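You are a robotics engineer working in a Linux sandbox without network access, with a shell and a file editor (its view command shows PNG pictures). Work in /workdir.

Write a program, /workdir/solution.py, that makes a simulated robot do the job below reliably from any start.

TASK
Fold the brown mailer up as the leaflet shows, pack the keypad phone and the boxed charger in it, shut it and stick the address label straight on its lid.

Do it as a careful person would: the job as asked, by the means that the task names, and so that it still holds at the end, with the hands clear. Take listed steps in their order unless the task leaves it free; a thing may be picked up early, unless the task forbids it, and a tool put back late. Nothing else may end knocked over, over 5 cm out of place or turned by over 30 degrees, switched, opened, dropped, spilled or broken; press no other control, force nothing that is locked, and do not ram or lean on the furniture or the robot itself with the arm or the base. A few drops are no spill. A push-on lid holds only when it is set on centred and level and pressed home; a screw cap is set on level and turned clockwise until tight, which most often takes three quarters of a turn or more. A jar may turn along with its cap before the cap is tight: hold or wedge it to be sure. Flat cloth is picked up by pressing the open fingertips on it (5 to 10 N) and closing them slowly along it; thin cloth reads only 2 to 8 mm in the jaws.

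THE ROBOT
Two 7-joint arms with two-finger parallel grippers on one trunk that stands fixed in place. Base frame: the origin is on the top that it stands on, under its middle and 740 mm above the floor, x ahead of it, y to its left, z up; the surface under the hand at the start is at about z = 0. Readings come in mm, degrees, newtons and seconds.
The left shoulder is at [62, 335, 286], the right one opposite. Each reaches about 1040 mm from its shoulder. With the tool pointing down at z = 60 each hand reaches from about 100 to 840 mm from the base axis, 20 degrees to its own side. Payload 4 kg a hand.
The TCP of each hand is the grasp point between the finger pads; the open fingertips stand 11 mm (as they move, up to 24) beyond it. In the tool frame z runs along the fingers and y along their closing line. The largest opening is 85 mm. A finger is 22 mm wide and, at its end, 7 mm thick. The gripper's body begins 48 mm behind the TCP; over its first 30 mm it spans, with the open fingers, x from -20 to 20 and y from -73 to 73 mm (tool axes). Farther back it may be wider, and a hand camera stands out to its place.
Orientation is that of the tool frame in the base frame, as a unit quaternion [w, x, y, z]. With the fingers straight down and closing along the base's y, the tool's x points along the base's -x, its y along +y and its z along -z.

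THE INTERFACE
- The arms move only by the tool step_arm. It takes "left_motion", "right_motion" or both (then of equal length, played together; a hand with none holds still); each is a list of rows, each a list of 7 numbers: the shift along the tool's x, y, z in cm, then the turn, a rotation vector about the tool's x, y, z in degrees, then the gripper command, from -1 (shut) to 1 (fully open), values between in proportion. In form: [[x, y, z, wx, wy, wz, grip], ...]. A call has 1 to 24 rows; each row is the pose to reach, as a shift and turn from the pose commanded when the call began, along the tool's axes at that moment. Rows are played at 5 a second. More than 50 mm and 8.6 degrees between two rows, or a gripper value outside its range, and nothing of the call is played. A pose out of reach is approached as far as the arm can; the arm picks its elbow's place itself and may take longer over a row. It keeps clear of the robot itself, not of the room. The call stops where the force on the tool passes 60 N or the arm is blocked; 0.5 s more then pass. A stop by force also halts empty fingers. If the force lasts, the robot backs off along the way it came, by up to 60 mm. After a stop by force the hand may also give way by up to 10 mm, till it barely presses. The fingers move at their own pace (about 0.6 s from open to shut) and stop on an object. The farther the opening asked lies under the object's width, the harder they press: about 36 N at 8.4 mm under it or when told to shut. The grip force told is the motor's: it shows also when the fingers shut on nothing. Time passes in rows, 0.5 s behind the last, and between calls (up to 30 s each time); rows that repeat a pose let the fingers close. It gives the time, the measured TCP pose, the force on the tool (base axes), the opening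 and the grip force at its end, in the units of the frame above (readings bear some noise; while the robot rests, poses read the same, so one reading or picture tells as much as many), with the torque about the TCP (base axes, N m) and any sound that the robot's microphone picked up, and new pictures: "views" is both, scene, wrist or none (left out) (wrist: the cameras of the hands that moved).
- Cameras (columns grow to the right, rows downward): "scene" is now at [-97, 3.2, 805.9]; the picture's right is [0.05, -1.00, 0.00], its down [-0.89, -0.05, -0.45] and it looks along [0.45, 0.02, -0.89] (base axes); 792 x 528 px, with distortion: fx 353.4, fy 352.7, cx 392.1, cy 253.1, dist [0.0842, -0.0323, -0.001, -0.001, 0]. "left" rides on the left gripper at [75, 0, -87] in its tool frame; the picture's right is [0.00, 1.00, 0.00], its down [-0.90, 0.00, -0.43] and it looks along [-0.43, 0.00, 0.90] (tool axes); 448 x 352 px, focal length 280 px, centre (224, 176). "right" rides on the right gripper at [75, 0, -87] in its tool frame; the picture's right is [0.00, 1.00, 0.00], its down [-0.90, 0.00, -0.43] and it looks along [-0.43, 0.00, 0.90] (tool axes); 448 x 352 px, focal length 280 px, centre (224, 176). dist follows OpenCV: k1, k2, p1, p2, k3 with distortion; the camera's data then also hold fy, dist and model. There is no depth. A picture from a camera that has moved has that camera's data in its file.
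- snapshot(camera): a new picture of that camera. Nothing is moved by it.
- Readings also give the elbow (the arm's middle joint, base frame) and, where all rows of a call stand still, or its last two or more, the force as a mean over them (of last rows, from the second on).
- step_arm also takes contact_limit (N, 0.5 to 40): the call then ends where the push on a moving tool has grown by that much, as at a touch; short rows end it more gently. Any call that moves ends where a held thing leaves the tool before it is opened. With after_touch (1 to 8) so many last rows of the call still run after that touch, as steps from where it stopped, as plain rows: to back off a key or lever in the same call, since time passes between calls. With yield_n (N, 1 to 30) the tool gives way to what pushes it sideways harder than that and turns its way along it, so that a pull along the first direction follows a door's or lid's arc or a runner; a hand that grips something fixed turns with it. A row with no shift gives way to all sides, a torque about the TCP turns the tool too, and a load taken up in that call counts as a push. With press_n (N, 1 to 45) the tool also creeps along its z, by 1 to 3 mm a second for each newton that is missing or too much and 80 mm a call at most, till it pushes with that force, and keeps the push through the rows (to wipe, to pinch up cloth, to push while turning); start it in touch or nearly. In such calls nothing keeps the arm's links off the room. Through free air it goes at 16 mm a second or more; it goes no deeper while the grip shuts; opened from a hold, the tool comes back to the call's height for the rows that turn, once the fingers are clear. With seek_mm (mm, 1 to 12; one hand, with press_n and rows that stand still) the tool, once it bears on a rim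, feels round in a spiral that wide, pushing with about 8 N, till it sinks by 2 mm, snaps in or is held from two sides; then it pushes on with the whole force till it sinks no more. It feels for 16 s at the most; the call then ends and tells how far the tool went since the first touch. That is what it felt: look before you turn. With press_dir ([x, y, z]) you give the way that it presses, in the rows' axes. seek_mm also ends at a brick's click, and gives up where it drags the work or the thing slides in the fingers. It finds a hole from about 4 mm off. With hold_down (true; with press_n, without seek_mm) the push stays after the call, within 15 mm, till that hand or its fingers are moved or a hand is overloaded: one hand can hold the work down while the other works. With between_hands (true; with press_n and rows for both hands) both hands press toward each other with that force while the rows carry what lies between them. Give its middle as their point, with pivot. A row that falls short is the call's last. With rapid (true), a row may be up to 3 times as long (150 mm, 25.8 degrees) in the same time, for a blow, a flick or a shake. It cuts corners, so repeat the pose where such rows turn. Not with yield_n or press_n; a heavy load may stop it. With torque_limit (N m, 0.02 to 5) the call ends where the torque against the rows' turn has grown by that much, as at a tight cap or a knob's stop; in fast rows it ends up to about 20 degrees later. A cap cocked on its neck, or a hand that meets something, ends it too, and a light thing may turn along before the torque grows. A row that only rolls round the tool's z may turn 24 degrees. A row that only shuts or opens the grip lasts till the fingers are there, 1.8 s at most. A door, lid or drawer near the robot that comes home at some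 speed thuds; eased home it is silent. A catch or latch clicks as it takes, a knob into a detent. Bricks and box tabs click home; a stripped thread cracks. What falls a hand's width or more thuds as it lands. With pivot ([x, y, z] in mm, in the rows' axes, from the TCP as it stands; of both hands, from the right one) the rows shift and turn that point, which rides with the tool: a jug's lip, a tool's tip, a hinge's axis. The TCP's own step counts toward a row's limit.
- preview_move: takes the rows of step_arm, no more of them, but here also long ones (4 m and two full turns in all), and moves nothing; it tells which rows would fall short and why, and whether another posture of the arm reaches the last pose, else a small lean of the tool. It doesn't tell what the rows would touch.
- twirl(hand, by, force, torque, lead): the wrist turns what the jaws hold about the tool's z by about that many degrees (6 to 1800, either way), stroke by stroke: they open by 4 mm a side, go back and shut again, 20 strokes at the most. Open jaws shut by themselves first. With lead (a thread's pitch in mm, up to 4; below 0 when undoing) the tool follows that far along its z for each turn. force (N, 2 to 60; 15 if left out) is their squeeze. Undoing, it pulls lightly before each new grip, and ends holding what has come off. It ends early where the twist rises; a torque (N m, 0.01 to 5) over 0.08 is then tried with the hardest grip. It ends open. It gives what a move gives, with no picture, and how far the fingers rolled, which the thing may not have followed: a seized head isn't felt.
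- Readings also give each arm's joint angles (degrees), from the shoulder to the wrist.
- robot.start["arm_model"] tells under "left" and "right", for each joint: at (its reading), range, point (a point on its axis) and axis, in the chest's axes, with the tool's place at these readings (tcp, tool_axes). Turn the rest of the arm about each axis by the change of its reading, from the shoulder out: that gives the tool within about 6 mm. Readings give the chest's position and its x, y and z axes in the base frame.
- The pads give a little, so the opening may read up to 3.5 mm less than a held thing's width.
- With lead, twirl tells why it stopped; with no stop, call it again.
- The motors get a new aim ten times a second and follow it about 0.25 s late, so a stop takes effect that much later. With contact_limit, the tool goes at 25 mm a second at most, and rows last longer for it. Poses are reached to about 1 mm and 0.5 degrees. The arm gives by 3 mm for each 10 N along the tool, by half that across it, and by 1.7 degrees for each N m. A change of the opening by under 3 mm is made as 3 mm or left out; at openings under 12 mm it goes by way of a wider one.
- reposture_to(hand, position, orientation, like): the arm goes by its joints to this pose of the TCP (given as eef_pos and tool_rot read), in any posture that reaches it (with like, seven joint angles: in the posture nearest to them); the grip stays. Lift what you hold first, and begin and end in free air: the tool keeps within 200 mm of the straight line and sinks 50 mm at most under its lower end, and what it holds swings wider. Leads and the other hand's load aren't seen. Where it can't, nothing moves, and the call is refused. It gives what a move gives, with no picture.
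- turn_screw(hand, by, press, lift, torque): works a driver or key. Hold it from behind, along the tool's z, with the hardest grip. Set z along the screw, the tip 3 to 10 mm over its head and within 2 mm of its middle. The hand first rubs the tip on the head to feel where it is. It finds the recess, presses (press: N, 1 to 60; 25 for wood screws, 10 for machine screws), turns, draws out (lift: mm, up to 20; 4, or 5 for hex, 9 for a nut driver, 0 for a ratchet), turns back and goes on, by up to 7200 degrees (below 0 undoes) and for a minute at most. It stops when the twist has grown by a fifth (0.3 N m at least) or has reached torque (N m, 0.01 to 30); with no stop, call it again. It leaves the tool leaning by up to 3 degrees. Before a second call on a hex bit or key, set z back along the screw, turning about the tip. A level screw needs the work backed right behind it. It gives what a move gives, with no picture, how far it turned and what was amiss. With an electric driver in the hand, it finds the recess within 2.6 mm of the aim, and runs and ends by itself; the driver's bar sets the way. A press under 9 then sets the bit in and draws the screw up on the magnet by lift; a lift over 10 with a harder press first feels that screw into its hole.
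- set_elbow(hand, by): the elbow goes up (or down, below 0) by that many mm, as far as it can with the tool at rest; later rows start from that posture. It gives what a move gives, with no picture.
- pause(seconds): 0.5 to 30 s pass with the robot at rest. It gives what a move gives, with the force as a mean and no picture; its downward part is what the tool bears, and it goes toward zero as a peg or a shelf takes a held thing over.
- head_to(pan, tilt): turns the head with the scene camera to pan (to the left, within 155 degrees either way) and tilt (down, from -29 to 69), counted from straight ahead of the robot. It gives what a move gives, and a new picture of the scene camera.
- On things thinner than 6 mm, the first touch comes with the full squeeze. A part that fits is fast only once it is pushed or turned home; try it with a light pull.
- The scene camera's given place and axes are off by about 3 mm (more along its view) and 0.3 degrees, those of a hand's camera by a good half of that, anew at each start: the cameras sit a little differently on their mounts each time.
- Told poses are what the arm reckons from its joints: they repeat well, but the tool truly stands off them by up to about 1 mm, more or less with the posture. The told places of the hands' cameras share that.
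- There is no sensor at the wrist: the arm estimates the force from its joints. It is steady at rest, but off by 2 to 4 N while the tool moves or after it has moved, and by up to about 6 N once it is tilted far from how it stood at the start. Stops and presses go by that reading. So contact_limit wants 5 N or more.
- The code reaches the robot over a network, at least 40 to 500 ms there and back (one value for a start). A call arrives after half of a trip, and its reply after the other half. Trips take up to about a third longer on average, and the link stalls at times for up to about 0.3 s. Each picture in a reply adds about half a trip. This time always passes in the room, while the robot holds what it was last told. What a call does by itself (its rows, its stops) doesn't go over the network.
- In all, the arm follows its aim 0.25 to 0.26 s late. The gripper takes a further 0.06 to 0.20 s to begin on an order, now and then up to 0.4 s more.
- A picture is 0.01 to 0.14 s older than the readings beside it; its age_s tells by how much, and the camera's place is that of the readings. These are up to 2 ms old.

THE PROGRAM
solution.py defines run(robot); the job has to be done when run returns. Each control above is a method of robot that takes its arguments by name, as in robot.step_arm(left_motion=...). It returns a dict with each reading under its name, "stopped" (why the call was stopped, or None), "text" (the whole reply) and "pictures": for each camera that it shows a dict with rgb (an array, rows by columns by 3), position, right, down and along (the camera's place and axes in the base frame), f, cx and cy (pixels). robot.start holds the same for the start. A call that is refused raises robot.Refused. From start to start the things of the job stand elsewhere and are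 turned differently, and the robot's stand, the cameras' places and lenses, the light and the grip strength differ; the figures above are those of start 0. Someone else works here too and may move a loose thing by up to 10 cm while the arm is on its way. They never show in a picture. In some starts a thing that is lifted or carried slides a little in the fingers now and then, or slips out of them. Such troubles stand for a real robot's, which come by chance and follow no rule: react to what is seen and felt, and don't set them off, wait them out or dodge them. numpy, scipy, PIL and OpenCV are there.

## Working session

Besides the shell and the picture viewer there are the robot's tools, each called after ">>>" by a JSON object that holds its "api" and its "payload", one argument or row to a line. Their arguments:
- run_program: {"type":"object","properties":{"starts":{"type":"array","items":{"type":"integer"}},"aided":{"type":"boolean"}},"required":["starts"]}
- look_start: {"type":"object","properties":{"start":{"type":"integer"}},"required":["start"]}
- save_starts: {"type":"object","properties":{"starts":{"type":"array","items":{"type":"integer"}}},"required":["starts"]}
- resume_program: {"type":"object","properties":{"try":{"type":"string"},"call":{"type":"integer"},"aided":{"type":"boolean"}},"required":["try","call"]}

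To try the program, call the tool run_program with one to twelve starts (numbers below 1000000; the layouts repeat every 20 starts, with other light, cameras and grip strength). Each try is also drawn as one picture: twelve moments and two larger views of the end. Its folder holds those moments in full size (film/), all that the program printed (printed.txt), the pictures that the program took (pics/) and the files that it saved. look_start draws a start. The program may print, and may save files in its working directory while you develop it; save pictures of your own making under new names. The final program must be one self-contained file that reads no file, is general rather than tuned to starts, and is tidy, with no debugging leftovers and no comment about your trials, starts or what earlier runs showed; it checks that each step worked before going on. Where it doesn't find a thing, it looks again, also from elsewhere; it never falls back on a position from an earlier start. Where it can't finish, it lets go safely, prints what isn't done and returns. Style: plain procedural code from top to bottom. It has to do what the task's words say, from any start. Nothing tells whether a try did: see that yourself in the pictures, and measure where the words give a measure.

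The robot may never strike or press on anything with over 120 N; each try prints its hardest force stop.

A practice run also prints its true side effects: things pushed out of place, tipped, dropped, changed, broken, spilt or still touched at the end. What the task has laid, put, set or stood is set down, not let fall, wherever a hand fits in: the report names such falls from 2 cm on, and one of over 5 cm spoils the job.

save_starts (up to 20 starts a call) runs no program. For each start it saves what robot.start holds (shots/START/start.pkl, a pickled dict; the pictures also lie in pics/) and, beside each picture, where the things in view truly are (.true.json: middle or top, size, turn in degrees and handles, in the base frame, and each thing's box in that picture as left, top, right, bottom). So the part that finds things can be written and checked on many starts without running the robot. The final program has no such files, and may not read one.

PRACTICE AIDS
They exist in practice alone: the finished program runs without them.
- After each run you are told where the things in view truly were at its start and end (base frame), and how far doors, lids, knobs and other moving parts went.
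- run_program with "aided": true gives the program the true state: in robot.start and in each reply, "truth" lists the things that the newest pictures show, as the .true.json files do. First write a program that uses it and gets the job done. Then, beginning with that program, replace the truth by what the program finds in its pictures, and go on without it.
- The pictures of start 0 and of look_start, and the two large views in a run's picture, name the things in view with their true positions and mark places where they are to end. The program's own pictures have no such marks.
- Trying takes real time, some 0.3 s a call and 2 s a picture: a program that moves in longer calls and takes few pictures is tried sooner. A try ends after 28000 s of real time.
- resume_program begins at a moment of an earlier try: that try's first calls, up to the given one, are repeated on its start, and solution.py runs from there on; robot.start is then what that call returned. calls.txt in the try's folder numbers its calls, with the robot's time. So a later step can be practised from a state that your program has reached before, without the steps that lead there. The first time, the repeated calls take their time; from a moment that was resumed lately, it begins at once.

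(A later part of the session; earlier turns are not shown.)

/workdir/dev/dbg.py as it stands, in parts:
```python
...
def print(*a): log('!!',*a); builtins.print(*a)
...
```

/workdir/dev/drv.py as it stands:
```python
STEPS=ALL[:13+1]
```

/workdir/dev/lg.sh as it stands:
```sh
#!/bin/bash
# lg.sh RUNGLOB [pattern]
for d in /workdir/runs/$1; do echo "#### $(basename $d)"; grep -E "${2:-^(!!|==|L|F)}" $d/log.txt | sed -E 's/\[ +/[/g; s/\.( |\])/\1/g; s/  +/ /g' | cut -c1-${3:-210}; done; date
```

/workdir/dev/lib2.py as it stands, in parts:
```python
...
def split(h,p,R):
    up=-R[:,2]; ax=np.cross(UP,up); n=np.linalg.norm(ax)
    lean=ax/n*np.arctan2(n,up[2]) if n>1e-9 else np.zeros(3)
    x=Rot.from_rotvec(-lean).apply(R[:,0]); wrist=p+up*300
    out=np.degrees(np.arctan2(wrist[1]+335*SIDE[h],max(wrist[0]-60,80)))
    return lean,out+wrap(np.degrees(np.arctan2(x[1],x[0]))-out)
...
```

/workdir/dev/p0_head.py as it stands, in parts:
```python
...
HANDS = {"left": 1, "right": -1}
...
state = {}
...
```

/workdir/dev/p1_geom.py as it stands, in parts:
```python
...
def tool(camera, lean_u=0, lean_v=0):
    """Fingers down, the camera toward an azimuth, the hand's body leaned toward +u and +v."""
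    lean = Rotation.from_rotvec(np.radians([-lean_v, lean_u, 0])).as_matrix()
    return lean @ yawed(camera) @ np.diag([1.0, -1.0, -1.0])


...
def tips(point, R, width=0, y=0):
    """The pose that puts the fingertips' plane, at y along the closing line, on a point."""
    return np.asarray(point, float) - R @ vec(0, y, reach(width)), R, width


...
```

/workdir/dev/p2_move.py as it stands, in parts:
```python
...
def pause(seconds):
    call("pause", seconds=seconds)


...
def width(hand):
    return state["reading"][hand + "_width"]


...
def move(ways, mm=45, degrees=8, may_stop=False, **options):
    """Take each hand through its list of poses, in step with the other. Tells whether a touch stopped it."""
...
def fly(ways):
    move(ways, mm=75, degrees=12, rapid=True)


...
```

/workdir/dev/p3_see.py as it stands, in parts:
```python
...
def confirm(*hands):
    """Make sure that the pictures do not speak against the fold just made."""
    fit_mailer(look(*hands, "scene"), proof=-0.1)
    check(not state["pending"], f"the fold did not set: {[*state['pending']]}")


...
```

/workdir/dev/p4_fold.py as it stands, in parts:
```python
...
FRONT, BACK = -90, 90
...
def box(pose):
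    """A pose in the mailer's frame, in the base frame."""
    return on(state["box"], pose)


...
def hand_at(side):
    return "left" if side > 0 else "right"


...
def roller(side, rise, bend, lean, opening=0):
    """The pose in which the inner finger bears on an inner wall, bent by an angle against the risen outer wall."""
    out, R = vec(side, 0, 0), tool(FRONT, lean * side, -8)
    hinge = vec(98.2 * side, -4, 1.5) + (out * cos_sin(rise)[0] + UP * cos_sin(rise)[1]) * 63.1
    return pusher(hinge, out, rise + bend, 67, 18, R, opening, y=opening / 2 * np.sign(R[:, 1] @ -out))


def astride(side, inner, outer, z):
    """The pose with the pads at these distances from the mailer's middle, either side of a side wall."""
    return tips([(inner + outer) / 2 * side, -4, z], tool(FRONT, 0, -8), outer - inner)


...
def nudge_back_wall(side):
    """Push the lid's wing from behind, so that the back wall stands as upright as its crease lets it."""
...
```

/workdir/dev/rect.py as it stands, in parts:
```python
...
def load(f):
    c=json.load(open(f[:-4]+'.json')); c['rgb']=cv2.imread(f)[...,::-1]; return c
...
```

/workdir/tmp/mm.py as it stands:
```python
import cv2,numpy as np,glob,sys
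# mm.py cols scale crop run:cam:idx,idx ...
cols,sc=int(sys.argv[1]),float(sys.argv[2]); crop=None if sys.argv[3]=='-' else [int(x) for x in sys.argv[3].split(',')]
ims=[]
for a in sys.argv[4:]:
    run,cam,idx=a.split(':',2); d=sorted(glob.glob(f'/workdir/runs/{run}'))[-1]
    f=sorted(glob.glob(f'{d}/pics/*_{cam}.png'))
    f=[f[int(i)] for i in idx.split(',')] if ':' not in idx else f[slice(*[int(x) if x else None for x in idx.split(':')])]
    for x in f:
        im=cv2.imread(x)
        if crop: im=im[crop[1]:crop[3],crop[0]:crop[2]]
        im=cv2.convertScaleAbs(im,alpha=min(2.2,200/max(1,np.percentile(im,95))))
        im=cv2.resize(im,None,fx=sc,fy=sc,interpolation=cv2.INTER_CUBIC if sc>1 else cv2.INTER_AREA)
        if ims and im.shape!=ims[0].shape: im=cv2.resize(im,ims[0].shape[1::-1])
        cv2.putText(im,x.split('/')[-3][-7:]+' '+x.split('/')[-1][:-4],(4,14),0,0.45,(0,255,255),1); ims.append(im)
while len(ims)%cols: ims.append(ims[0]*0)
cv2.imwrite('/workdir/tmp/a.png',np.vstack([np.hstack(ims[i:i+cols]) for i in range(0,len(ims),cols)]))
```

```bash
cd /workdir && for s in 150 152 158 159 165; do echo "## $s"; grep -E "roll_side" runs/053_start$s/log.txt | sed -E 's/\[ +/[/g; s/\.( |\])/\1/g; s/  +/ /g' | cut -c1-200 | head -32; done
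```

```text
## 150
m188 roll_side t360 R[-250 0 35] F[-1 -1 -1] w0.0 e60
m189 roll_side t363 R[-92 -4 102] F[-1 -1 1] w61.6 e86
m190 roll_side t364 R^[-92 -4 101] F[-1 -1 0] w62.1 e66
!! m190 roll_side ['right hand out of reach, approached as far as the arm can: row 1']
m191 roll_side t365 R[-77 -4 73] F[-1 0 2] w61.6 e66
m192 roll_side t368 R[-88 -4 26] F[3 -1 4] w23.2 e67
m193 roll_side t370 R[-92 -4 28] F[-1 -0 0] w19.1 e66
!! m193 roll_side ['stopped in row 2 (right hand): the held thing left the tool; the commanded pose is now the measured one']
m194 roll_side t371 R[-91 -4 28] F[-1 -1 -0] w19.1 e66
m195 roll_side t372 R[-95 -4 30] F[-3 -1 -4] w9.7 e66
m196 roll_side t375 R[-96 -4 17] F[-2 -1 -7] w9.7 e65
m197 roll_side t377 R[-94 -4 24] F[-1 -1 -2] w25.5 e65
m198 roll_side t379 R[-95 -4 78] F[-0 0 -2] w0.0 e63
m199 roll_side t380 R[-95 -4 70] F[-2 -1 -2] w0.0 e63
m200 roll_side t381 R[-94 -5 67] F[-3 7 27] w0.0 e61
!! m200 roll_side ['heard: click, click']
m201 roll_side t382 R[-95 -4 85] F[-0 -0 -2] w0.0 e61
m202 roll_side t383 R[-200 -12 100] F[-0 0 -2] w0.0 e67
L205 roll_side [504 -123 92] err[-0.1 1.3 0.7] 74:0/87:0/82:0 A0.96 FW91 TF83 BW89 LFE90 LBE90 LOW90 LWT87/80 LIW92/99
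m292 roll_side t532 L^[203 -13 100] F[-1 -0 1] w0.0 e55
!! m292 roll_side ['left hand out of reach, approached as far as the arm can: row 1']
m293 roll_side t534 L[250 -0 35] F[1 -0 2] w0.0 e62
m294 roll_side t537 L[92 -4 102] F[3 1 4] w62.1 e10
m295 roll_side t538 L[77 -4 72] F[1 -2 2] w62.1 e9
m296 roll_side t541 L[88 -6 28] F[-1 -3 7] w23.2 e10
m297 roll_side t542 L[90 -5 28] F[-4 -3 -0] w22.1 e10
m298 roll_side t543 L[96 -5 31] F[3 0 4] w9.2 e11
m299 roll_side t546 L[95 -6 17] F[-1 -4 -2] w9.7 e10
!! m299 roll_side ['heard: click, click']
m300 roll_side t548 L[95 -4 24] F[3 -2 1] w25.5 e9
m301 roll_side t550 L[97 -4 76] F[4 -1 -2] w0.0 e9
m302 roll_side t550 L[96 -5 70] F[4 -1 2] w0.0 e10
## 152
m231 roll_side t492 R[-250 0 36] F[2 1 1] w0.0 e12
m232 roll_side t494 R[-91 -4 103] F[-0 0 3] w62.4 e54
m233 roll_side t496 R[-77 -4 73] F[0 1 4] w62.4 e55
m234 roll_side t499 R[-88 -4 27] F[1 -0 6] w23.5 e53
m235 roll_side t500 R[-91 -4 29] F[0 -0 4] w19.2 e53
!! m235 roll_side ['stopped in row 2 (right hand): the held thing left the tool; the commanded pose is now the measured one']
m236 roll_side t501 R[-91 -4 29] F[1 0 4] w19.2 e53
m237 roll_side t503 R[-95 -4 30] F[3 -1 1] w9.1 e54
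m238 roll_side t506 R[-96 -4 18] F[1 -1 0] w9.6 e53
m239 roll_side t507 R[-95 -4 23] F[2 0 2] w26.4 e53
m240 roll_side t509 R[-95 -3 77] F[1 1 1] w0.0 e51
m241 roll_side t510 R[-95 -4 69] F[1 1 3] w0.0 e51
m242 roll_side t512 R[-94 -4 67] F[-4 10 33] w0.0 e50
!! m242 roll_side ['heard: click, click']
m243 roll_side t513 R[-95 -3 84] F[0 1 0] w0.0 e50
m244 roll_side t515 R[-200 -12 99] F[0 -1 2] w0.0 e99
L247 roll_side [381 88 99] err[-0.5 1.2 -0.1] 79:0/83:0/97:0 A0.97 TF86 FW91 BW88 LFE90 LBE90 LOW90 LWT87 LIW92
m346 roll_side t703 L[250 0 35] F[0 0 1] w0.0 e10
m347 roll_side t706 L[92 -5 102] F[1 1 4] w61.9 e36
m348 roll_side t707 L[77 -4 73] F[2 0 4] w61.9 e39
m349 roll_side t710 L[88 -6 27] F[-1 1 8] w23.5 e38
m350 roll_side t711 L[89 -5 28] F[-5 -2 0] w22.1 e38
m351 roll_side t712 L[94 -4 31] F[-2 1 2] w10.8 e38
m352 roll_side t715 L[95 -5 17] F[-2 -2 -5] w9.6 e37
!! m352 roll_side ['heard: click, click']
m353 roll_side t716 L[95 -4 25] F[2 1 2] w25.7 e36
m354 roll_side t718 L[96 -4 78] F[3 -1 -2] w0.0 e36
m355 roll_side t719 L[95 -4 71] F[3 0 2] w0.0 e35
m356 roll_side t721 L[94 -5 67] F[8 6 27] w0.0 e34
m357 roll_side t722 L[94 -3 85] F[2 2 0] w0.0 e38
m358 roll_side t724 L[200 -12 100] F[-0 0 2] w0.0 e52
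L361 roll_side [316 -154 73] err[-0.7 1 0.7] 75:0/95:1/86:0 A0.98 TF82 FW89 BW90 LFE90 LBE90 LOW89 LWT87 LIW92/95 LLW97 RFE90 RBE90 ROW90 RWT87/90 RIW92
## 158
m227 roll_side t478 R[-250 0 36] F[0 0 0] w0.0 e11
m228 roll_side t481 R[-92 -4 102] F[-1 1 1] w61.6 e49
m229 roll_side t482 R[-77 -3 73] F[1 -0 1] w61.9 e48
m230 roll_side t485 R[-87 -4 26] F[-0 2 5] w23.5 e47
m231 roll_side t486 R[-90 -3 27] F[3 -0 -2] w19.9 e47
m232 roll_side t488 R[-95 -3 30] F[2 -0 -1] w9.2 e48
m233 roll_side t491 R[-94 -4 18] F[2 -1 -1] w9.2 e51
m234 roll_side t493 R[-94 -4 24] F[2 -1 -1] w26.9 e49
m235 roll_side t494 R[-95 -3 78] F[-0 0 -1] w0.0 e49
m236 roll_side t496 R[-94 -4 71] F[-1 1 2] w0.0 e49
m237 roll_side t497 R[-90 -4 69] F[1 11 31] w0.0 e48
m238 roll_side t499 R[-95 -3 85] F[-1 -0 -2] w0.0 e48
m265 roll_side t547 R[-249 1 35] F[-1 -1 -2] w0.0 e8
m266 roll_side t550 R[-93 -4 100] F[0 1 -1] w61.9 e34
m267 roll_side t552 R[-78 -3 73] F[1 -1 2] w61.9 e33
m268 roll_side t555 R[-97 -5 56] F[-2 1 1] w35.3 e40
!! m268 roll_side ['stopped in row 10 (right hand): the force on the tool passed its limit at 67 N (the readings are from after the stop); the commanded pose is now the m']
m269 roll_side t557 R[-100 -6 54] F[-17 14 55] w25.2 e36
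m270 roll_side t558 R[-103 -9 47] F[-18 3 33] w24.4 e35
m271 roll_side t560 R[-95 -4 25] F[-3 0 2] w26.3 e31
m272 roll_side t562 R[-95 -4 78] F[-1 0 -1] w0.0 e29
m299 roll_side t608 R[-248 -1 33] F[0 -0 1] w0.0 e26
m300 roll_side t612 R[-91 -4 101] F[-0 -2 -2] w61.9 e15
m301 roll_side t613 R[-76 -4 73] F[0 -0 1] w61.9 e15
m302 roll_side t616 R[-85 -4 26] F[3 -2 3] w23.2 e15
m303 roll_side t617 R[-89 -4 28] F[2 -0 0] w19.6 e14
m304 roll_side t619 R[-93 -4 31] F[2 0 -1] w5.3 e14
m305 roll_side t622 R[-92 -4 20] F[5 -2 -2] w4.5 e19
m306 roll_side t623 R[-93 -4 25] F[1 0 1] w26.9 e18
m307 roll_side t626 R[-94 -3 78] F[1 -1 -1] w0.0 e18
m308 roll_side t627 R[-94 -4 70] F[-1 -1 0] w0.0 e19
m309 roll_side t628 R[-94 -3 54] F[1 0 4] w0.0 e18
## 159
m191 roll_side t421 R[-249 0 35] F[-1 0 0] w0.0 e1
m192 roll_side t425 R[-91 -4 102] F[-3 -0 2] w62.0 e37
m193 roll_side t426 R[-77 -4 73] F[-3 1 2] w62.0 e37
m194 roll_side t429 R[-86 -4 25] F[1 0 2] w23.5 e40
m195 roll_side t430 R[-90 -3 27] F[2 -0 -3] w18.5 e40
m196 roll_side t432 R[-94 -3 29] F[1 -0 -6] w9.2 e40
m197 roll_side t435 R[-94 -4 19] F[2 -1 -3] w9.2 e40
m198 roll_side t438 R[-95 -3 24] F[0 0 0] w26.4 e40
m199 roll_side t440 R[-95 -4 77] F[-1 -0 -0] w0.0 e39
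m200 roll_side t441 R[-95 -3 70] F[-3 -1 -0] w0.0 e39
m201 roll_side t443 R[-92 -4 68] F[-2 10 33] w0.0 e38
m202 roll_side t444 R[-95 -4 85] F[-1 -1 -1] w0.0 e38
## 165
m195 roll_side t395 R[-250 -0 35] F[-1 2 -2] w0.0 e17
m196 roll_side t398 R[-91 -4 102] F[-2 0 1] w62.1 e56
m197 roll_side t400 R[-77 -4 73] F[-2 -3 1] w62.1 e56
m198 roll_side t402 R[-87 -5 27] F[0 -0 3] w23.5 e56
m199 roll_side t404 R[-90 -4 29] F[0 1 -2] w19.7 e54
!! m199 roll_side ['stopped in row 2 (right hand): the held thing left the tool; the commanded pose is now the measured one']
m200 roll_side t405 R[-91 -4 28] F[0 2 -0] w19.7 e55
m201 roll_side t406 R[-95 -4 30] F[2 1 -2] w9.6 e56
m202 roll_side t410 R[-95 -4 18] F[1 -1 -5] w9.6 e56
m203 roll_side t411 R[-96 -4 23] F[-2 1 -2] w25.5 e55
m204 roll_side t414 R[-96 -4 77] F[1 -1 -2] w0.0 e54
m205 roll_side t415 R[-96 -3 69] F[0 -3 0] w0.0 e53
m206 roll_side t416 R[-95 -4 67] F[-4 7 31] w0.0 e53
!! m206 roll_side ['heard: click, click']
m207 roll_side t417 R[-96 -4 85] F[0 -2 -0] w0.0 e52
m208 roll_side t419 R[-201 -12 100] F[-0 2 -1] w0.0 e96
L211 roll_side [458 -2 89] err[-0.4 0.8 0.2] 41:0/87:0/109:0 A0.96 FW90 TF83 BW88 LFE90 LBE90 LOW88 LWT87/80 LIW92/100
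m296 roll_side t562 L[250 -0 36] F[0 -1 -0] w0.0 e15
m297 roll_side t565 L[92 -5 102] F[1 -1 2] w62.1 e36
m298 roll_side t566 L[77 -4 73] F[-0 -0 2] w62.1 e39
m299 roll_side t570 L[88 -4 27] F[-0 -1 1] w24.4 e37
!! m299 roll_side ['stopped in row 10 (left hand): the held thing left the tool; the commanded pose is now the measured one']
m300 roll_side t571 L[88 -5 25] F[0 -2 4] w24.1 e39
m301 roll_side t573 L[91 -4 27] F[-2 -1 -2] w22.0 e38
m302 roll_side t574 L[94 -5 31] F[-3 -1 -3] w15.1 e38
m303 roll_side t575 L[95 -5 25] F[-0 -3 2] w26.1 e38
m304 roll_side t577 L[95 -4 78] F[-0 -0 0] w0.0 e38
m328 roll_side t611 L[250 -1 36] F[0 -2 -2] w0.0 e62
m329 roll_side t614 L[92 -4 100] F[1 -0 -1] w61.5 e5
m330 roll_side t615 L[77 -4 72] F[-1 -1 1] w61.5 e4
m331 roll_side t618 L[99 -5 56] F[3 2 4] w26.7 e11
!! m331 roll_side ['stopped in row 10 (left hand): the force on the tool passed its limit at 65 N (the readings are from after the stop); the commanded pose is now the me']
```

```bash
cd /workdir && python - <<'E'
import json,glob
T={e['name']:e for f in glob.glob('/workdir/shots/1/pics/*.true.json') for e in json.load(open(f))['things']}
for n,e in T.items():
    if 'mailer' in n and ('right' in n or n=='brown mailer' or 'slot' in n or 'tab' in n): print(n,json.dumps({k:v for k,v in e.items() if k not in('name','box')})[:420])
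print([n for n in T])
E
```

```text
brown mailer {"centre": [349.0, 45.0, 2.0], "size": [196.0, 108.0, 3.0], "yaw": 157.0, "tilt": 0, "foot_top_z": [0.0, 3.0]}
brown mailer right back ear {"centre": [207.0, 15.0, 2.0], "handles": [[192.0, 25.0, 2.0]], "moves": "turns", "axis": [0.39, 0.92, 0.0], "pivot": [228.0, 3.0, 2.0], "now": 0.0, "shut_open": [90.0, 0.0]}
['brown mailer', 'keypad phone', 'brown mailer inside', 'boxed charger', 'address label', 'brown mailer back wall', 'brown mailer left back ear', 'brown mailer left outer wall', 'brown mailer front wall', 'brown mailer left wall top', 'brown mailer left front ear', 'brown mailer lid', 'brown mailer left lid wing', 'brown mailer left inner wall', 'brown mailer right back ear', 'leaflet']
```

```bash
cd /workdir && cat dev/mk.sh && for s in 159 165; do grep -nE "^L(18[0-9]|29[0-9]) |^m(18[5-9]|190|29[3-6]) " runs/053_start$s/log.txt | cut -c1-200; done
cat > dev/x2.py <<'E'
def G(hand): return state['reading'][hand+'_gripper_force']
def drive():
    side=1 if ('inner',-1) in state['folds'] else -1; hand=hand_at(side)
    confirm(*HANDS)
    if side<0: nudge_back_wall(side)
    T('before',hand); clicks=state['clicks']
    fly({hand: [box(tips([250 * side, 0, z], tool(FRONT, 25 * side))) for z in (110, 35)]})
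    steps = (20, 15, 25), (32, 25, 25), (46, 35, 25), (60, 40, 20), (72, 42, 14, 20), (84, 44, 7, 40), (93, 48, 0, 62)
    move({hand: [box(roller(side, *step)) for step in steps]}, mm=25); T('up',hand)
    move({hand: [box(roller(side, 93, bend, 0, 62)) for bend in (66, 82)]}, mm=10); T('level',hand)
    for tag,steps in (('in',((58,113,60),(65,104,52),(73,101,45),(80,101,40))),('slid',((79,101,32),(78,101,22),(77,101,12)))):
        move({hand: [box(astride(side, *step)) for step in steps]}, mm=5, may_stop=True); T(tag,hand)
    for k in range(3):
        move({hand: [box(astride(side, 93.5, 96, 13))]}, may_stop=True); T(f'pinch{k} g{G(hand)} w{width(hand)}',hand)
        if width(hand)<11: break
        pause(2)
    for z in (0,-9):
        move({hand: [box(astride(side, 93.5, 96, z))]}, mm=4, may_stop=True); T(f'drag{z} g{G(hand)} w{width(hand)}',hand)
    move({hand: [box(astride(side, 93.5, 96, 6))]}, mm=8, may_stop=True)
    move({hand: [box(astride(side, 82, 108, 10))]}); T('opened',hand)
    move({hand: [box(astride(side, 82, 108, 78)), box(astride(side, 95, 95, 78))]}); T('out',hand)
    move({hand: [box(astride(side, 95, 95, z)) for z in (78, 70)]})
    move({hand: [box(astride(side, 95, 95, 52))]}, mm=5)
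    move({hand: [box(astride(side, 95, 95, 85))]}, mm=16); T('end',hand)
E
python dev/res2.py dev/x2.py 053_start159:187 053_start165:295
```

```text
#!/bin/bash
cd /workdir; cat dev/p[0-8]_*.py dev/dbg.py "$@" > solution.py; date
155:L187 raise_side [477. -33. 88.] err[ 1.5 -2.1 -1.4] V0.95 72:0/62:10/90:2 A0.97 FW92 TF91 BW75 LFE90 LBE90 LOW38
156:m188 nudge_back_wall t415 R[-111 141 127] F[-1 0 1] w0.0 e8
157:m189 nudge_back_wall t418 R[-112 110 128] F[-1 0 -0] w0.0 e8
158:m190 nudge_back_wall t420 R[-214 61 129] F[ 1 1 -0] w0.0 e6
148:L180 fold_ear [457. -2. 90.] err[ 1. -0.1 -0.3] V0.83 45:0/80:4/127:1 A0.97 FW93 TF83 BW74/70 LFE90 LBE90
153:m185 raise_side t381 R[-130 -4 105] F[-1 2 -1] w0.0 e16
154:m186 raise_side t383
155:m187 raise_side t385 R[-250 0 100] F[2 1 0] w0.0 e14
156:m188 raise_side t386 R[-200 -12 100] F[-1 1 -0] w0.0 e53
255:L295 raise_side [459. -55. 92.] err[-0.1 0.3 0.9] V0.96 66:8/105:0/104:0 A0.98 FW90 TF79/68 BW90 LFE90 LBE90 LOW91 LWT87/79 LIW92/100 LLW96 RFE90 RBE90/98 ROW37
256:m296 roll_side t562 L[250 -0 36] F[ 0 -1 -0] w0.0 e15
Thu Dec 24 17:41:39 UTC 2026
resume 053_start159 call 187
resume 053_start165 call 295
```

>>> {"api": "resume_program", "payload": {
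  "try": "053_start159",
  "call": 187,
  "aided": true
}}

```text
start 159: the program ran to its end; ended at 454 s after 31 calls; force stops 0; side effects: post box front is still touched; picture: runs/054_start159/film.png
truly, at the start (base frame, mm): brown mailer middle [315.0, 219.0, 2.0], turned 65.0 degrees; keypad phone middle [247.0, 473.0, 8.0], turned 1.0 degrees; brown mailer inside top [311.0, 220.0, 3.0], turned 65.0 degrees; boxed charger middle [425.0, 512.0, 12.0], turned -100.0 degrees; address label middle [203.0, -204.0, 75.0], turned -124.0 degrees; brown mailer left front ear middle [340.0, 75.0, 2.0], turned to -0.0 degrees (shut 90.0, open 0.0); brown mailer left outer wall middle [259.0, 101.0, 2.0], turned to -0.0 degrees (shut 90.0, open 0.0); brown mailer left wall top middle [244.0, 70.0, 2.0], turned to 0.0 degrees (shut 90.0, open 0.0); brown mailer front wall middle [392.0, 182.0, 2.0], turned to 0.0 degrees (shut 90.0, open 0.0); leaflet middle [632.0, 484.0, 133.0], turned -91.0 degrees; brown mailer left inner wall middle [229.0, 39.0, 2.0], turned to 0.0 degrees (shut 90.0, open 0.0); brown mailer right inner wall middle [400.0, 398.0, 2.0], turned to 0.0 degrees (shut 90.0, open 0.0); brown mailer right wall top middle [386.0, 367.0, 2.0], turned to 0.0 degrees (shut 90.0, open 0.0); brown mailer right back ear middle [290.0, 362.0, 2.0], turned to 0.0 degrees (shut 90.0, open 0.0); brown mailer right outer wall middle [371.0, 336.0, 2.0], turned to -0.0 degrees (shut 90.0, open 0.0); brown mailer left back ear middle [188.0, 148.0, 2.0], turned to 0.0 degrees (shut 90.0, open 0.0)
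truly, at the end (base frame, mm): brown mailer middle [475.0, -30.0, 2.0], turned 89.0 degrees; keypad phone middle [247.0, 473.0, 8.0], turned 1.0 degrees; brown mailer inside top [471.0, -30.0, 3.0], turned 89.0 degrees; address label middle [203.0, -204.0, 75.0], turned -124.0 degrees; brown mailer front wall middle [529.0, -31.0, 33.0], turned to 90.4 degrees (shut 90.0, open 0.0); brown mailer left inner wall middle [472.0, -141.0, 71.0], turned to 69.8 degrees (shut 90.0, open 0.0); brown mailer left wall top middle [472.0, -169.0, 54.0], turned to 32.9 degrees (shut 90.0, open 0.0); brown mailer left front ear middle [503.0, -125.0, 32.0], turned to 89.5 degrees (shut 90.0, open 0.0); brown mailer right front ear middle [531.0, 88.0, 32.0], turned to -0.8 degrees (shut 90.0, open 0.0); brown mailer left lid wing middle [396.0, -138.0, 115.0], turned to 1.4 degrees (shut 90.0, open 0.0); brown mailer left outer wall middle [472.0, -148.0, 26.0], turned to 50.2 degrees (shut 90.0, open 0.0); brown mailer right outer wall middle [478.0, 100.0, 2.0], turned to 0.3 degrees (shut 90.0, open 0.0); brown mailer back wall middle [414.0, -28.0, 33.0], turned to 78.1 degrees (shut 90.0, open 0.0); brown mailer lid middle [398.0, -28.0, 115.0], turned to 0.6 degrees (shut 90.0, open 0.0); brown mailer tuck flap middle [414.0, -28.0, 173.0], turned to 85.8 degrees (shut 90.0, open 0.0); brown mailer right back ear middle [417.0, 90.0, 31.0], turned to -0.7 degrees (shut 90.0, open 0.0)
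truly, parts that move: brown mailer left front ear turns from 90 (shut) to 0 (open) degrees: -0 at the start, -4.5 to 160.2 on the way, 89.5 at the end; brown mailer left outer wall turns from 90 (shut) to 0 (open) degrees: -0 at the start, -0 to 90.5 on the way, 50.2 at the end; brown mailer left wall top turns from 90 (shut) to 0 (open) degrees: 0 at the start, 0 to 63.1 on the way, 32.9 at the end; brown mailer front wall turns from 90 (shut) to 0 (open) degrees: 0 at the start, 0 to 137 on the way, 90.4 at the end; brown mailer left inner wall turns from 90 (shut) to 0 (open) degrees: 0 at the start, 0 to 121.3 on the way, 69.8 at the end; brown mailer right inner wall turns from 90 (shut) to 0 (open) degrees: 0 at the start, 0 to 0.8 on the way, 0.6 at the end; brown mailer right wall top turns from 90 (shut) to 0 (open) degrees: 0 at the start, -0.7 to 0 on the way, -0 at the end; brown mailer right back ear turns from 90 (shut) to 0 (open) degrees: 0 at the start, -8.9 to 0.4 on the way, -0.7 at the end
```

>>> {"api": "resume_program", "payload": {
  "try": "053_start165",
  "call": 295,
  "aided": true
}}

```text
start 165: the program ran to its end; ended at 597 s after 35 calls; force stops 1, the hardest at 60 N; side effects: post box front is still touched; post box right inner is still touched; picture: runs/055_start165/film.png
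truly, at the start (base frame, mm): brown mailer middle [344.0, 218.0, 2.0], turned -84.0 degrees; keypad phone middle [167.0, 581.0, 8.0], turned 146.0 degrees; brown mailer inside top [348.0, 219.0, 3.0], turned -84.0 degrees; boxed charger middle [375.0, 647.0, 12.0], turned -42.0 degrees; address label middle [240.0, -131.0, 75.0], turned -54.0 degrees; brown mailer right wall top middle [362.0, 55.0, 2.0], turned to 0.0 degrees (shut 90.0, open 0.0); brown mailer right inner wall middle [365.0, 20.0, 2.0], turned to 0.0 degrees (shut 90.0, open 0.0); brown mailer right outer wall middle [358.0, 89.0, 2.0], turned to -0.0 degrees (shut 90.0, open 0.0); label feeder middle [270.0, -109.0, 38.0], turned -54.0 degrees; brown mailer right back ear middle [440.0, 109.0, 2.0], turned to 0.0 degrees (shut 90.0, open 0.0); brown mailer right front ear middle [273.0, 91.0, 2.0], turned to -0.0 degrees (shut 90.0, open 0.0); brown mailer right lid wing middle [525.0, 127.0, 2.0], turned to 0.0 degrees (shut 90.0, open 0.0); brown mailer back wall middle [429.0, 228.0, 2.0], turned to -0.0 degrees (shut 90.0, open 0.0); brown mailer front wall middle [259.0, 209.0, 2.0], turned to 0.0 degrees (shut 90.0, open 0.0); brown mailer left inner wall middle [323.0, 416.0, 2.0], turned to 0.0 degrees (shut 90.0, open 0.0); brown mailer lid middle [513.0, 237.0, 2.0], turned to -0.0 degrees (shut 90.0, open 0.0)
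truly, at the end (base frame, mm): brown mailer middle [459.0, -54.0, 2.0], turned 91.0 degrees; keypad phone middle [167.0, 581.0, 8.0], turned 146.0 degrees; brown mailer inside top [455.0, -54.0, 3.0], turned 91.0 degrees; boxed charger middle [375.0, 647.0, 12.0], turned -42.0 degrees; address label middle [240.0, -131.0, 75.0], turned -54.0 degrees; brown mailer right inner wall middle [457.0, 54.0, 72.0], turned to 44.0 degrees (shut 90.0, open 0.0); brown mailer front wall middle [513.0, -53.0, 33.0], turned to 90.1 degrees (shut 90.0, open 0.0); brown mailer right lid wing middle [398.0, 54.0, 118.0], turned to -0.6 degrees (shut 90.0, open 0.0); brown mailer right wall top middle [457.0, 83.0, 55.0], turned to 57.3 degrees (shut 90.0, open 0.0); brown mailer left inner wall middle [461.0, -146.0, 35.0], turned to 100.0 degrees (shut 90.0, open 0.0); brown mailer left wall top middle [461.0, -150.0, 65.0], turned to 79.2 degrees (shut 90.0, open 0.0); brown mailer right front ear middle [488.0, 41.0, 32.0], turned to 89.3 degrees (shut 90.0, open 0.0); brown mailer left outer wall middle [461.0, -153.0, 33.0], turned to 89.6 degrees (shut 90.0, open 0.0); brown mailer right outer wall middle [457.0, 64.0, 27.0], turned to 50.6 degrees (shut 90.0, open 0.0); brown mailer lid middle [400.0, -56.0, 117.0], turned to -0.5 degrees (shut 90.0, open 0.0); brown mailer back wall middle [404.0, -56.0, 34.0], turned to 87.7 degrees (shut 90.0, open 0.0)
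truly, parts that move: brown mailer right wall top turns from 90 (shut) to 0 (open) degrees: 0 at the start, -0.8 to 98.9 on the way, 57.3 at the end; brown mailer right inner wall turns from 90 (shut) to 0 (open) degrees: 0 at the start, 0 to 76.8 on the way, 44 at the end; brown mailer right outer wall turns from 90 (shut) to 0 (open) degrees: -0 at the start, -0 to 90.6 on the way, 50.6 at the end; brown mailer right back ear turns from 90 (shut) to 0 (open) degrees: 0 at the start, -6.4 to 166.6 on the way, 97.6 at the end; brown mailer right front ear turns from 90 (shut) to 0 (open) degrees: -0 at the start, -3.5 to 158 on the way, 89.3 at the end; brown mailer right lid wing turns from 90 (shut) to 0 (open) degrees: 0 at the start, -0.9 to 0.3 on the way, -0.6 at the end; brown mailer back wall turns from 90 (shut) to 0 (open) degrees: -0 at the start, -0.2 to 138.9 on the way, 87.7 at the end; brown mailer front wall turns from 90 (shut) to 0 (open) degrees: 0 at the start, 0 to 136.4 on the way, 90.1 at the end
```

```bash
cd /workdir && dev/lg.sh '05[45]*' '.' 190
```

```text
#### 054_start159
L190 drive [477 -33 88] err[1.6 -2 -1.4] V0.94 72:0/63:8/89:2 A0.97 FW92 TF91 BW75 LFE90 LBE90 LOW38
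m191 nudge_back_wall t417 R[-112 140 128] F[-1 1 -0] w0.0 e8
m192 nudge_back_wall t420 R[-113 110 127] F[-0 -0 -0] w0.0 e8
m193 nudge_back_wall t422 R[-214 61 129] F[-1 -0 1] w0.0 e7
T194 before FW90 BW80 LFE92 LBE90 err[1.6 -3 -1.4]
m195 drive t424 R[-250 0 36] F[-1 -1 0] w0.0 e1
m196 drive t427 R[-91 -3 102] F[-2 1 3] w62.0 e37
T197 up FW90 BW78 TF85 LFE92 LOW90 LWT37 LIW14 err[2.6 -3 -1.4]
m198 drive t429 R[-77 -4 73] F[-3 0 1] w62.0 e36
T199 level FW90 BW78 TF87 LFE92 LOW90 LWT53 LIW34 err[2.6 -3 -1.4]
m200 drive t432 R[-88 -3 42] F[0 2 6] w19.6 e40
T201 in FW90 BW78 LFE92 LOW89 LWT62 LIW96 err[2.6 -3 -1.4]
m202 drive t435 R[-88 -4 12] F[2 0 2] w22.9 e40
T203 slid FW90 BW79 LFE91 LOW90 LWT56 LIW111 err[2.6 -2 -1.4]
m204 drive t437 R[-94 -3 11] F[2 -0 -0] w9.7 e39
T205 pinch0 g29.8 w9.7 FW90 BW79 LFE90 LOW90 LWT58 LIW121 err[3.6 -1 -0.4]
m206 drive t439 R[-94 -3 11] F[-2 8 22] w9.2 e39
T207 drag0 g30.0 w9.2 FW90 BW80 LFE90 LOW90 LWT59 LIW120 err[3.6 -1 -0.4]
m208 drive t441 R[-93 -4 8] F[-3 8 31] w9.7 e39
T209 drag-9 g30.3 w9.7 FW90 BW80 LFE90 LOW90 LWT61 LIW119 err[3.6 -1 -0.4]
m210 drive t443 R[-94 -4 7] F[1 -1 1] w9.7 e39
m211 drive t445 R[-94 -4 11] F[-0 -0 -0] w26.4 e39
T212 opened FW90 BW81 LFE90 LOW90 LWT55 LIW117 err[1.6 -2 -1.4]
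m213 drive t448 R[-94 -4 78] F[-3 -0 -0] w0.0 e38
T214 out FW90 BW79 TF86 LFE90 LOW52 LWT34 LIW73 err[1.6 -3 -1.4]
m215 drive t449 R[-94 -3 70] F[-2 0 0] w0.0 e38
m216 drive t451 R[-91 -4 68] F[-2 9 30] w0.0 e37
m217 drive t453 R[-95 -4 85] F[-2 1 1] w0.0 e36
T218 end FW90 BW78 TF86 LFE90 LOW50 LWT33 LIW70 err[1.6 -3 -1.4]
#### 055_start165
L298 drive [459 -55 92] err[-0.4 0.3 1 ] V0.97 64:8/103:1/105:0 A0.98 FW90 TF79 BW90 LFE90 LBE90 LOW91 LWT87/79 LIW92/100 LLW96 RFE90 RBE90/98 ROW36
T299 before FW90 BW89 RFE91 RBE98 ROW36 LOW90 LWT79 LIW100 err[-0.4 0.3 1 ]
m300 drive t563 L[249 1 36] F[-1 -0 -0] w0.0 e14
m301 drive t566 L[91 -4 102] F[1 -2 1] w62.1 e36
T302 up FW90 BW89 TF68 RFE91 ROW90 RWT40 RIW13 LOW90 LWT79 LIW100 err[-0.4 0.3 1 ]
m303 drive t568 L[77 -4 73] F[1 -2 2] w62.1 e39
T304 level FW90 BW89 TF82 RFE91 ROW90 RWT72 RIW13 LOW90 LWT79 LIW100 err[-0.4 0.3 1 ]
m305 drive t571 L[89 -4 54] F[-2 2 26] w24.4 e42
T306 in FW90 BW89 TF96 RFE97 ROW91 RWT99 RIW30 LOW90 LWT79 LIW100 err[-0.4 -1.7 1 ]
m307 drive t573 L[86 -9 41] F[3 10 56] w28.4 e38
T308 slid FW90 BW89 L8 TF102 RFE96 ROW91 RWT99 RIW43 LOW90 LWT79 LIW100 err[-0.4 -1.7 1 ]
m309 drive t575 L[90 -14 36] F[-0 0 -0] w20.0 e39
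!! m309 drive ['stopped in row 1 (left hand): the force on the tool passed its limit at 60 N (the readings are from after the stop); the commanded pose is now the mea']
T310 pinch0 g23.4 w20.0 FW90 BW89 TF121 RFE92 ROW90 RWT92 RIW70 LOW90 LWT79 LIW100 err[-2.4 0.3 1 ]
m311 drive t578
m312 drive t579 L[90 -14 35] F[-2 -3 34] w18.8 e39
T313 pinch1 g23.7 w18.8 FW91 BW88 TF127 RFE91 ROW90 RWT91 RIW72 LOW90 LWT79 LIW100 err[-2.4 0.3 1 ]
m314 drive t582
m315 drive t582 L[91 -14 35] F[-1 -3 33] w18.8 e39
T316 pinch2 g23.7 w18.8 FW91 BW88 TF127 RFE91 ROW89 RWT92 RIW72 LOW90 LWT79 LIW100 err[-1.4 0.3 1 ]
m317 drive t585
m318 drive t587 L[89 -14 27] F[1 -1 43] w20.9 e38
T319 drag0 g23.5 w20.9 FW91 BW88 TF137 RFE89 ROW89 RWT91 RIW72 LOW90 LWT79 LIW100 err[-1.4 0.3 1 ]
m320 drive t588 L[88 -14 19] F[-1 -1 43] w23.2 e38
T321 drag-9 g24.0 w23.2 FW91 BW88 TF144 RFE89 ROW89 RWT91 RIW73 LOW90 LWT79 LIW100 err[-1.4 0.3 1 ]
m322 drive t589 L[89 -12 19] F[-3 -5 15] w22.9 e38
m323 drive t591 L[92 -7 13] F[-3 -2 2] w27.5 e38
T324 opened FW90 BW86 L-5 TF130 RFE89 ROW89 RWT88 RIW77 LOW90 LWT79 LIW100 err[0.6 -1.7 -0 ]
m325 drive t593 L[94 -4 78] F[3 -1 0] w0.0 e38
T326 out FW90 BW86 L-4 TF67 RFE89 ROW52 RWT62 RIW47 LOW90 LWT79 LIW100 err[-0.4 0.3 -0 ]
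m327 drive t594 L[94 -4 70] F[2 -1 0] w0.0 e38
m328 drive t596 L[94 -5 66] F[8 5 26] w0.0 e37
m329 drive t597 L[93 -4 85] F[1 -2 -1] w0.0 e38
T330 end FW90 BW88 TF69 RFE89 ROW51 RWT58 RIW44 LOW90 LWT79 LIW100 err[-0.4 -0.7 1 ]
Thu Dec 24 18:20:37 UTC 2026
```

```bash
cd /workdir && cat > tmp/ang.py <<'E'
import sys,glob,gzip,pickle
names=sys.argv[2].split(',')
for d in sorted(glob.glob('/workdir/runs/'+sys.argv[1])):
    out=[];last=None
    for f in sorted(glob.glob(d+'/look*.pkl')):
        r=pickle.load(gzip.open(f)); T={e['name'].replace('brown mailer ',''):e for e in r.get('truth') or []}
        v=[T[n]['now'] if n in T else None for n in names]
        if all(x is not None for x in v) and any(abs(x)>5 for x in v):
            s=r['who'][:9]+':'+'/'.join(f'{x:.0f}' for x in v)
            if s!=last: out.append(s)
            last=s
    print(d[-8:],' '.join(out[:int(sys.argv[3]) if len(sys.argv)>3 else 99]))
E
python tmp/ang.py '053*' 'front wall,back wall' 16; grep -h "back wall turns" -r runs/053*/*.txt 2>/dev/null | head -3; ls runs/053_start150 | head -20
```

```text
start150 raise_end:80/0 slide:80/0 raise_end:80/0 raise_end:80/-0 raise_lid:80/-0 raise_lid:80/31 slide:80/31 slide:80/29 fold_back:80/82 slide:80/82 slide:80/78 fold_side:80/78 fold_side:90/77 fold_ear:90/77 fold_ear:90/72 raise_sid:90/72
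start152 raise_end:81/0 raise_lid:81/0 raise_lid:81/31 pick:81/31 slide:81/31 slide:81/29 fold_back:81/83 slide:81/83 slide:81/78 fold_side:81/78 fold_side:90/76 fold_ear:90/76 fold_ear:90/72 raise_sid:90/72 roll_side:90/88 fold_wing:90/88
start155 raise_end:80/-0 raise_lid:80/-0 raise_lid:80/31 slide:80/31 slide:81/28 fold_back:81/28 fold_back:80/81 slide:80/81 slide:81/77 fold_side:81/77 fold_side:90/75 fold_ear:90/75 fold_ear:90/71 raise_sid:90/71 roll_side:90/88 fold_wing:90/88
start157 raise_end:79/0
start158 raise_end:81/0 pick:81/0 slide:81/0 raise_end:81/0 raise_end:81/-0 raise_lid:81/-0 raise_lid:80/31 pick:80/31 slide:80/31 slide:81/29 fold_back:80/84 slide:80/84 slide:81/80 fold_side:81/80 fold_side:90/77 fold_ear:90/77
start159 raise_end:80/0 slide:80/0 raise_end:80/0 raise_end:80/-0 raise_lid:80/-0 raise_lid:80/32 slide:80/32 slide:80/29 fold_back:80/29 fold_back:80/83 slide:80/83 slide:80/79 fold_side:80/79 fold_side:90/77 fold_ear:90/77 fold_ear:90/72
start165 raise_end:80/0 slide:80/0 raise_end:80/0 raise_end:80/-0 raise_lid:80/-0 raise_lid:80/32 slide:80/32 slide:80/29 fold_back:80/81 slide:80/81 slide:80/78 fold_side:80/78 fold_side:90/76 fold_ear:90/76 fold_ear:90/70 raise_sid:90/70
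start167 raise_end:80/0 slide:80/0 raise_end:80/0 raise_end:80/-0 raise_lid:80/-0 raise_lid:80/31 slide:80/31 slide:80/28 fold_back:80/28 fold_back:80/82 slide:80/82 slide:80/77 fold_side:80/77 fold_side:90/76 fold_ear:90/76 fold_ear:90/72
calls.txt
film
film.png
log.txt
look001.pkl
look002.pkl
look003.pkl
look007.pkl
look008.pkl
look009.pkl
look010.pkl
look011.pkl
look012.pkl
look013.pkl
look014.pkl
look015.pkl
look016.pkl
look017.pkl
look018.pkl
look022.pkl
```

```bash
cd /workdir && dev/lg.sh '05[12]*' '^(T|!!|m.*drive|grip)' 150; grep -l "^T" runs/0[1-4]*/log.txt | tail -20
```

```text
#### 051_start145
T193 nudged FW90 BW82 LFE90 err[-1 -2.1 -0.6]
m194 drive t385 R[-251 -0 35] F[2 -1 0] w0.0
m195 drive t388 R[-92 -4 102] F[-1 -2 3] w61.9
m196 drive t390 R[-77 -4 73] F[-1 -2 3] w61.9
m197 drive t392 R[-86 -5 26] F[1 -4 6] w23.1
m198 drive t394 R[-91 -4 28] F[3 -2 2] w19.1
m199 drive t395 R[-94 -4 30] F[1 1 0] w9.2
T200 pinched FW91 BW82 LFE90 LOW90 LWT69 LIW111 err[0 -1.1 -0.6]
m201 drive t397 R[-95 -4 29] F[1 -1 -0] w26.5
T202 opened FW90 BW82 LFE90 LOW89 LWT68 LIW101 err[-1 -2.1 -0.6]
m203 drive t400 R[-95 -4 78] F[0 1 3] w0.0
T204 up FW90 BW80 TF85 LFE89 LOW50 LWT44 LIW64 err[-1 -2.1 -0.6]
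m205 drive t401 R[-95 -4 70] F[1 -2 -1] w0.0
T206 z70 FW90 BW80 LFE89 LOW49 LWT48 LIW69 err[-1 -3.1 -0.6]
m207 drive t403 R[-95 -5 69] F[0 1 3] w0.0
T208 z66 FW90 BW80 LFE89 LOW49 LWT48 LIW70 err[-1 -2.1 -0.6]
m209 drive t404 R[-94 -5 68] F[0 2 13] w0.0
T210 z62 FW90 BW80 LFE89 LOW50 LWT48 LIW70 err[-1 -2.1 -0.6]
m211 drive t406 R[-93 -5 68] F[-0 3 20] w0.0
T212 z58 FW90 BW81 LFE89 LOW50 LWT48 LIW70 err[-1 -2.1 -0.6]
m213 drive t407 R[-91 -5 68] F[1 5 31] w0.0
T214 z52 FW90 BW81 LFE89 LOW52 LWT48 LIW70 err[-1 -2.1 -0.6]
m215 drive t409 R[-95 -4 85] F[-0 -0 0] w0.0
T216 end FW90 BW80 TF85 LFE89 LOW50 LWT42 LIW60 err[0 -2.1 -0.6]
#### 052_start145
T193 nudged FW90 BW82 LFE90 err[-0.8 -1.9 -0.2]
m194 drive t385 R[-250 -1 35] F[-0 -1 0] w0.0
m195 drive t388 R[-92 -4 102] F[-1 -1 4] w61.9
m196 drive t390 R[-77 -4 73] F[-1 -2 3] w61.9
m197 drive t393 R[-87 -4 26] F[2 -1 4] w23.1
m198 drive t394 R[-91 -4 28] F[3 -1 2] w19.1
m199 drive t395 R[-94 -4 31] F[3 -2 2] w9.2
T200 pinched FW91 BW82 LFE90 LOW90 LWT69 LIW111 err[0.2 -0.9 -0.2]
grip 14.9
m201 drive t397 R[-94 -4 30] F[0 3 10] w9.7
T202 drag25 FW90 BW82 LFE90 LOW90 LWT69 LIW111 err[0.2 -0.9 -0.2]
m203 drive t399 R[-94 -4 30] F[-1 5 21] w9.7
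T204 drag19 FW90 BW82 LFE90 LOW90 LWT71 LIW110 err[0.2 -0.9 -0.2]
m205 drive t401 R[-94 -5 27] F[-1 4 26] w9.7
T206 drag13 FW90 BW82 LFE90 LOW90 LWT74 LIW106 err[0.2 -0.9 -0.2]
m207 drive t403 R[-95 -4 24] F[-1 -2 1] w26.5
T208 opened FW90 BW82 LFE90 LOW90 LWT73 LIW106 err[0.2 -2.9 -0.2]
m209 drive t405 R[-95 -4 78] F[3 -1 -2] w0.0
T210 up FW90 BW82 TF85 LFE90 LOW90 LWT73 LIW106 err[0.2 -1.9 -0.2]
m211 drive t407 R[-95 -4 70] F[-1 -2 0] w0.0
T212 z70 FW90 BW82 LFE90 LOW90 LWT73 LIW106 err[0.2 -1.9 -0.2]
m213 drive t409 R[-93 -5 67] F[-3 7 30] w0.0
!! m213 drive ['heard: click, click']
T214 z52 FW90 BW83 LFE90 LOW90 LWT80 LIW99 err[0.2 -1.9 -0.2]
m215 drive t411 R[-95 -4 85] F[-1 -2 1] w0.0
T216 end FW90 BW88 TF85 LFE90 LOW90 LWT80 LIW99 err[0.2 -2.9 -0.2]
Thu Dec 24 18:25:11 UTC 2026
```

```bash
cd /workdir && ls runs/054_start159/pics | tail -14; python tmp/mm.py 3 1.1 - '054*:right:-10,-9,-8,-7,-6,-3'
```

```text
237_right.json
237_right.png
240_right.json
240_right.png
242_right.json
242_right.png
244_right.json
244_right.png
247_right.json
247_right.png
249_right.json
249_right.png
253_right.json
253_right.png
```

View /workdir/tmp/a.png

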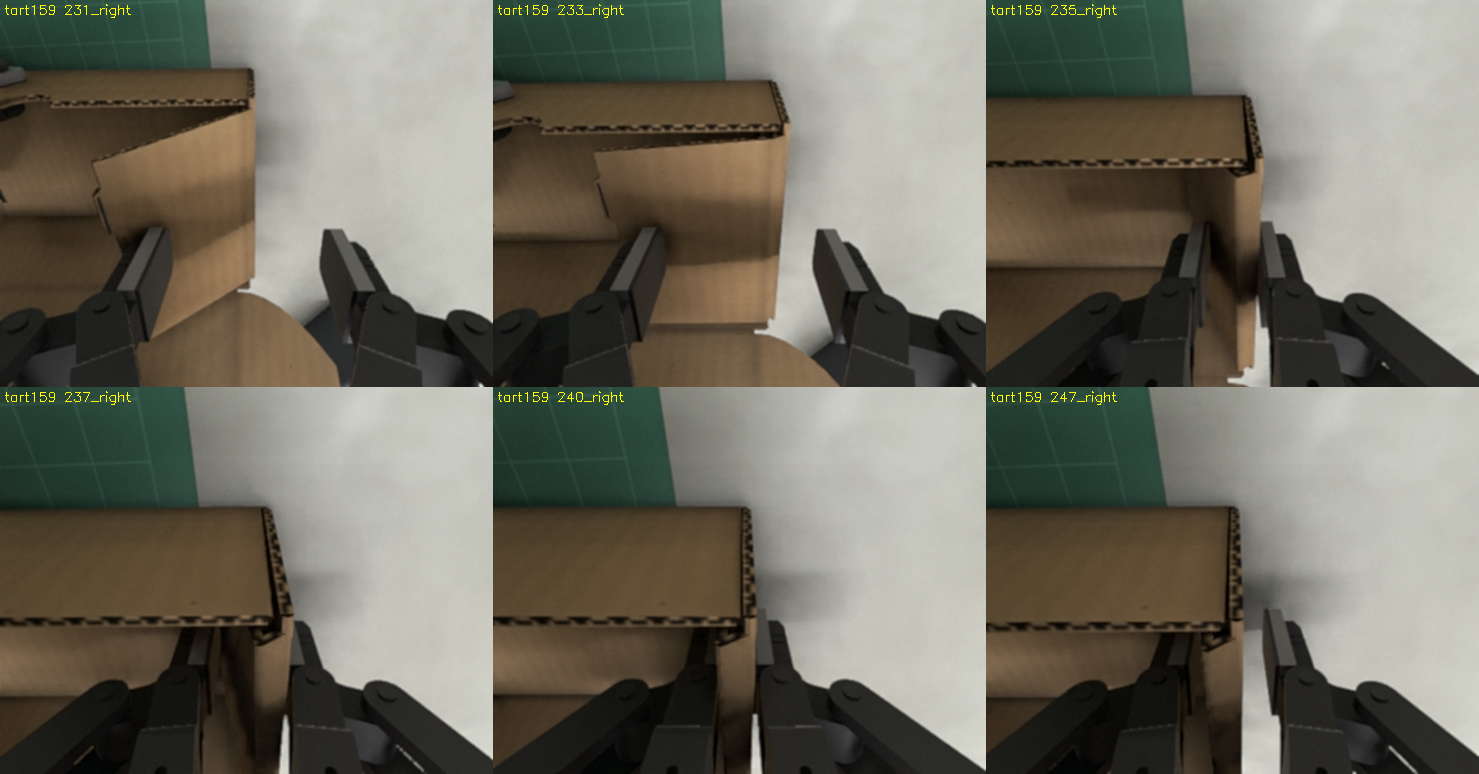

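```bash
cd /workdir && dev/lg.sh '053_start1[56][59]' '(fold_back_wall|scoop|nudge)' 130 | grep -v '>' | head -50; grep -h "on the way" -r runs/0[0-2]*/ -l 2>/dev/null | head
```

```text
#### 053_start155
m31 scoop t66 R[28 192 37] F[-1 2 1] w0.0 e17
m32 scoop t72
m33 scoop t74 R[28 253 44] F[2 -1 1] w0.0 e13
m81 scoop t155 R[29 -19 38] F[0 -6 5] w0.0 e18
m82 scoop t161
m83 scoop t163 R[28 -78 47] F[0 0 1] w0.0 e16
m101 scoop t187 L[-1 114 145] F[-2 1 1] w0.0 e35
m102 scoop t191
m103 scoop t192 L[0 193 82] F[-3 0 1] w0.0 e57
L129 fold_back_wall [424 135 90] err[-0.9 2.2 -0.1] 86:23/73:3/47:0 A0.97 TF82 FW80 BW30
m131 fold_back_wall t248 R[-24 25 37] F[-0 4 7] w0.0 e10
m132 fold_back_wall t258
m133 fold_back_wall t262 R[-25 130 216] F[-1 1 -2] w0.0 e12
L137 fold_back_wall [429 135 91] err[-0.3 2.2 0 ] V0.81 97:26/117:6/83:0 A0.96 TF87/82 FW79 BW82 ?LBE=-5
m191 nudge_back_wall t355 R[-112 140 128] F[0 2 0] w0.0 e20
m192 nudge_back_wall t357 R[-112 110 128] F[2 -1 0] w0.0 e26
m193 nudge_back_wall t359 R[-214 60 128] F[1 0 -0] w0.0 e45
#### 053_start159
m38 scoop t95 R[29 -22 40] F[-3 -6 3] w0.0 e29
m39 scoop t101
m40 scoop t103 R[28 -83 45] F[-3 1 0] w0.0 e26
m74 scoop t174 L[28 188 34] F[-0 4 3] w0.0 e102
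m75 scoop t181
m76 scoop t183 L^[28 188 34] F[1 3 3] w0.0 e38
!! m76 scoop ['left hand out of reach, approached as far as the arm can: row 1']
m77 scoop t184 L[28 244 42] F[-0 2 0] w0.0 e34
m95 scoop t212 L[-0 114 145] F[-2 4 1] w0.0 e17
m96 scoop t216
m97 scoop t217 L[0 193 82] F[-2 2 2] w0.0 e24
L124 fold_back_wall [440 119 90] err[-0.3 0.7 -0.1] 72:37/89:0/43:2 A0.97 FW79 TF85 BW30
m126 fold_back_wall t283 R[-24 22 40] F[-2 2 10] w0.0 e52
m127 fold_back_wall t294
m128 fold_back_wall t299 R[-25 130 215] F[-1 -0 0] w0.0 e38
L132 fold_back_wall [441 118 90] err[-0.9 0.6 0.2] V0.79 79:39/116:6/73:1 A0.95 FW79 TF89/85 BW84 ?LBE=-9
m188 nudge_back_wall t415 R[-111 141 127] F[-1 0 1] w0.0 e8
m189 nudge_back_wall t418 R[-112 110 128] F[-1 0 -0] w0.0 e8
m190 nudge_back_wall t420 R[-214 61 129] F[1 1 -0] w0.0 e6
#### 053_start165
m42 scoop t91 R[27 -23 41] F[2 -6 5] w0.0 e4
m43 scoop t98
m44 scoop t99 R[29 -87 49] F[1 -1 -3] w0.0 e2
m78 scoop t170 L[28 188 34] F[2 2 -0] w0.0 e10
m79 scoop t177
m80 scoop t178 L[28 243 42] F[1 -1 -1] w0.0 e21
m99 scoop t204 L[-0 115 145] F[0 1 -1] w0.0 e8
m100 scoop t208
m101 scoop t210 L[1 193 83] F[0 1 -0] w0.0 e7
L128 fold_back_wall [441 150 91] err[0.6 0.4 0.7] 96:18/65:25/59:1 A0.97 FW79 TF82 BW30
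m130 fold_back_wall t268 R[-25 23 38] F[1 3 6] w0.0 e45
```

```bash
cd /workdir && python - <<'E'
import cv2,glob
f=sorted(glob.glob('/workdir/start0/pics/*.png')); print(f)
E
ls pics | head
```

```text
['/workdir/start0/pics/000_left.png', '/workdir/start0/pics/000_right.png', '/workdir/start0/pics/000_scene.png']
```

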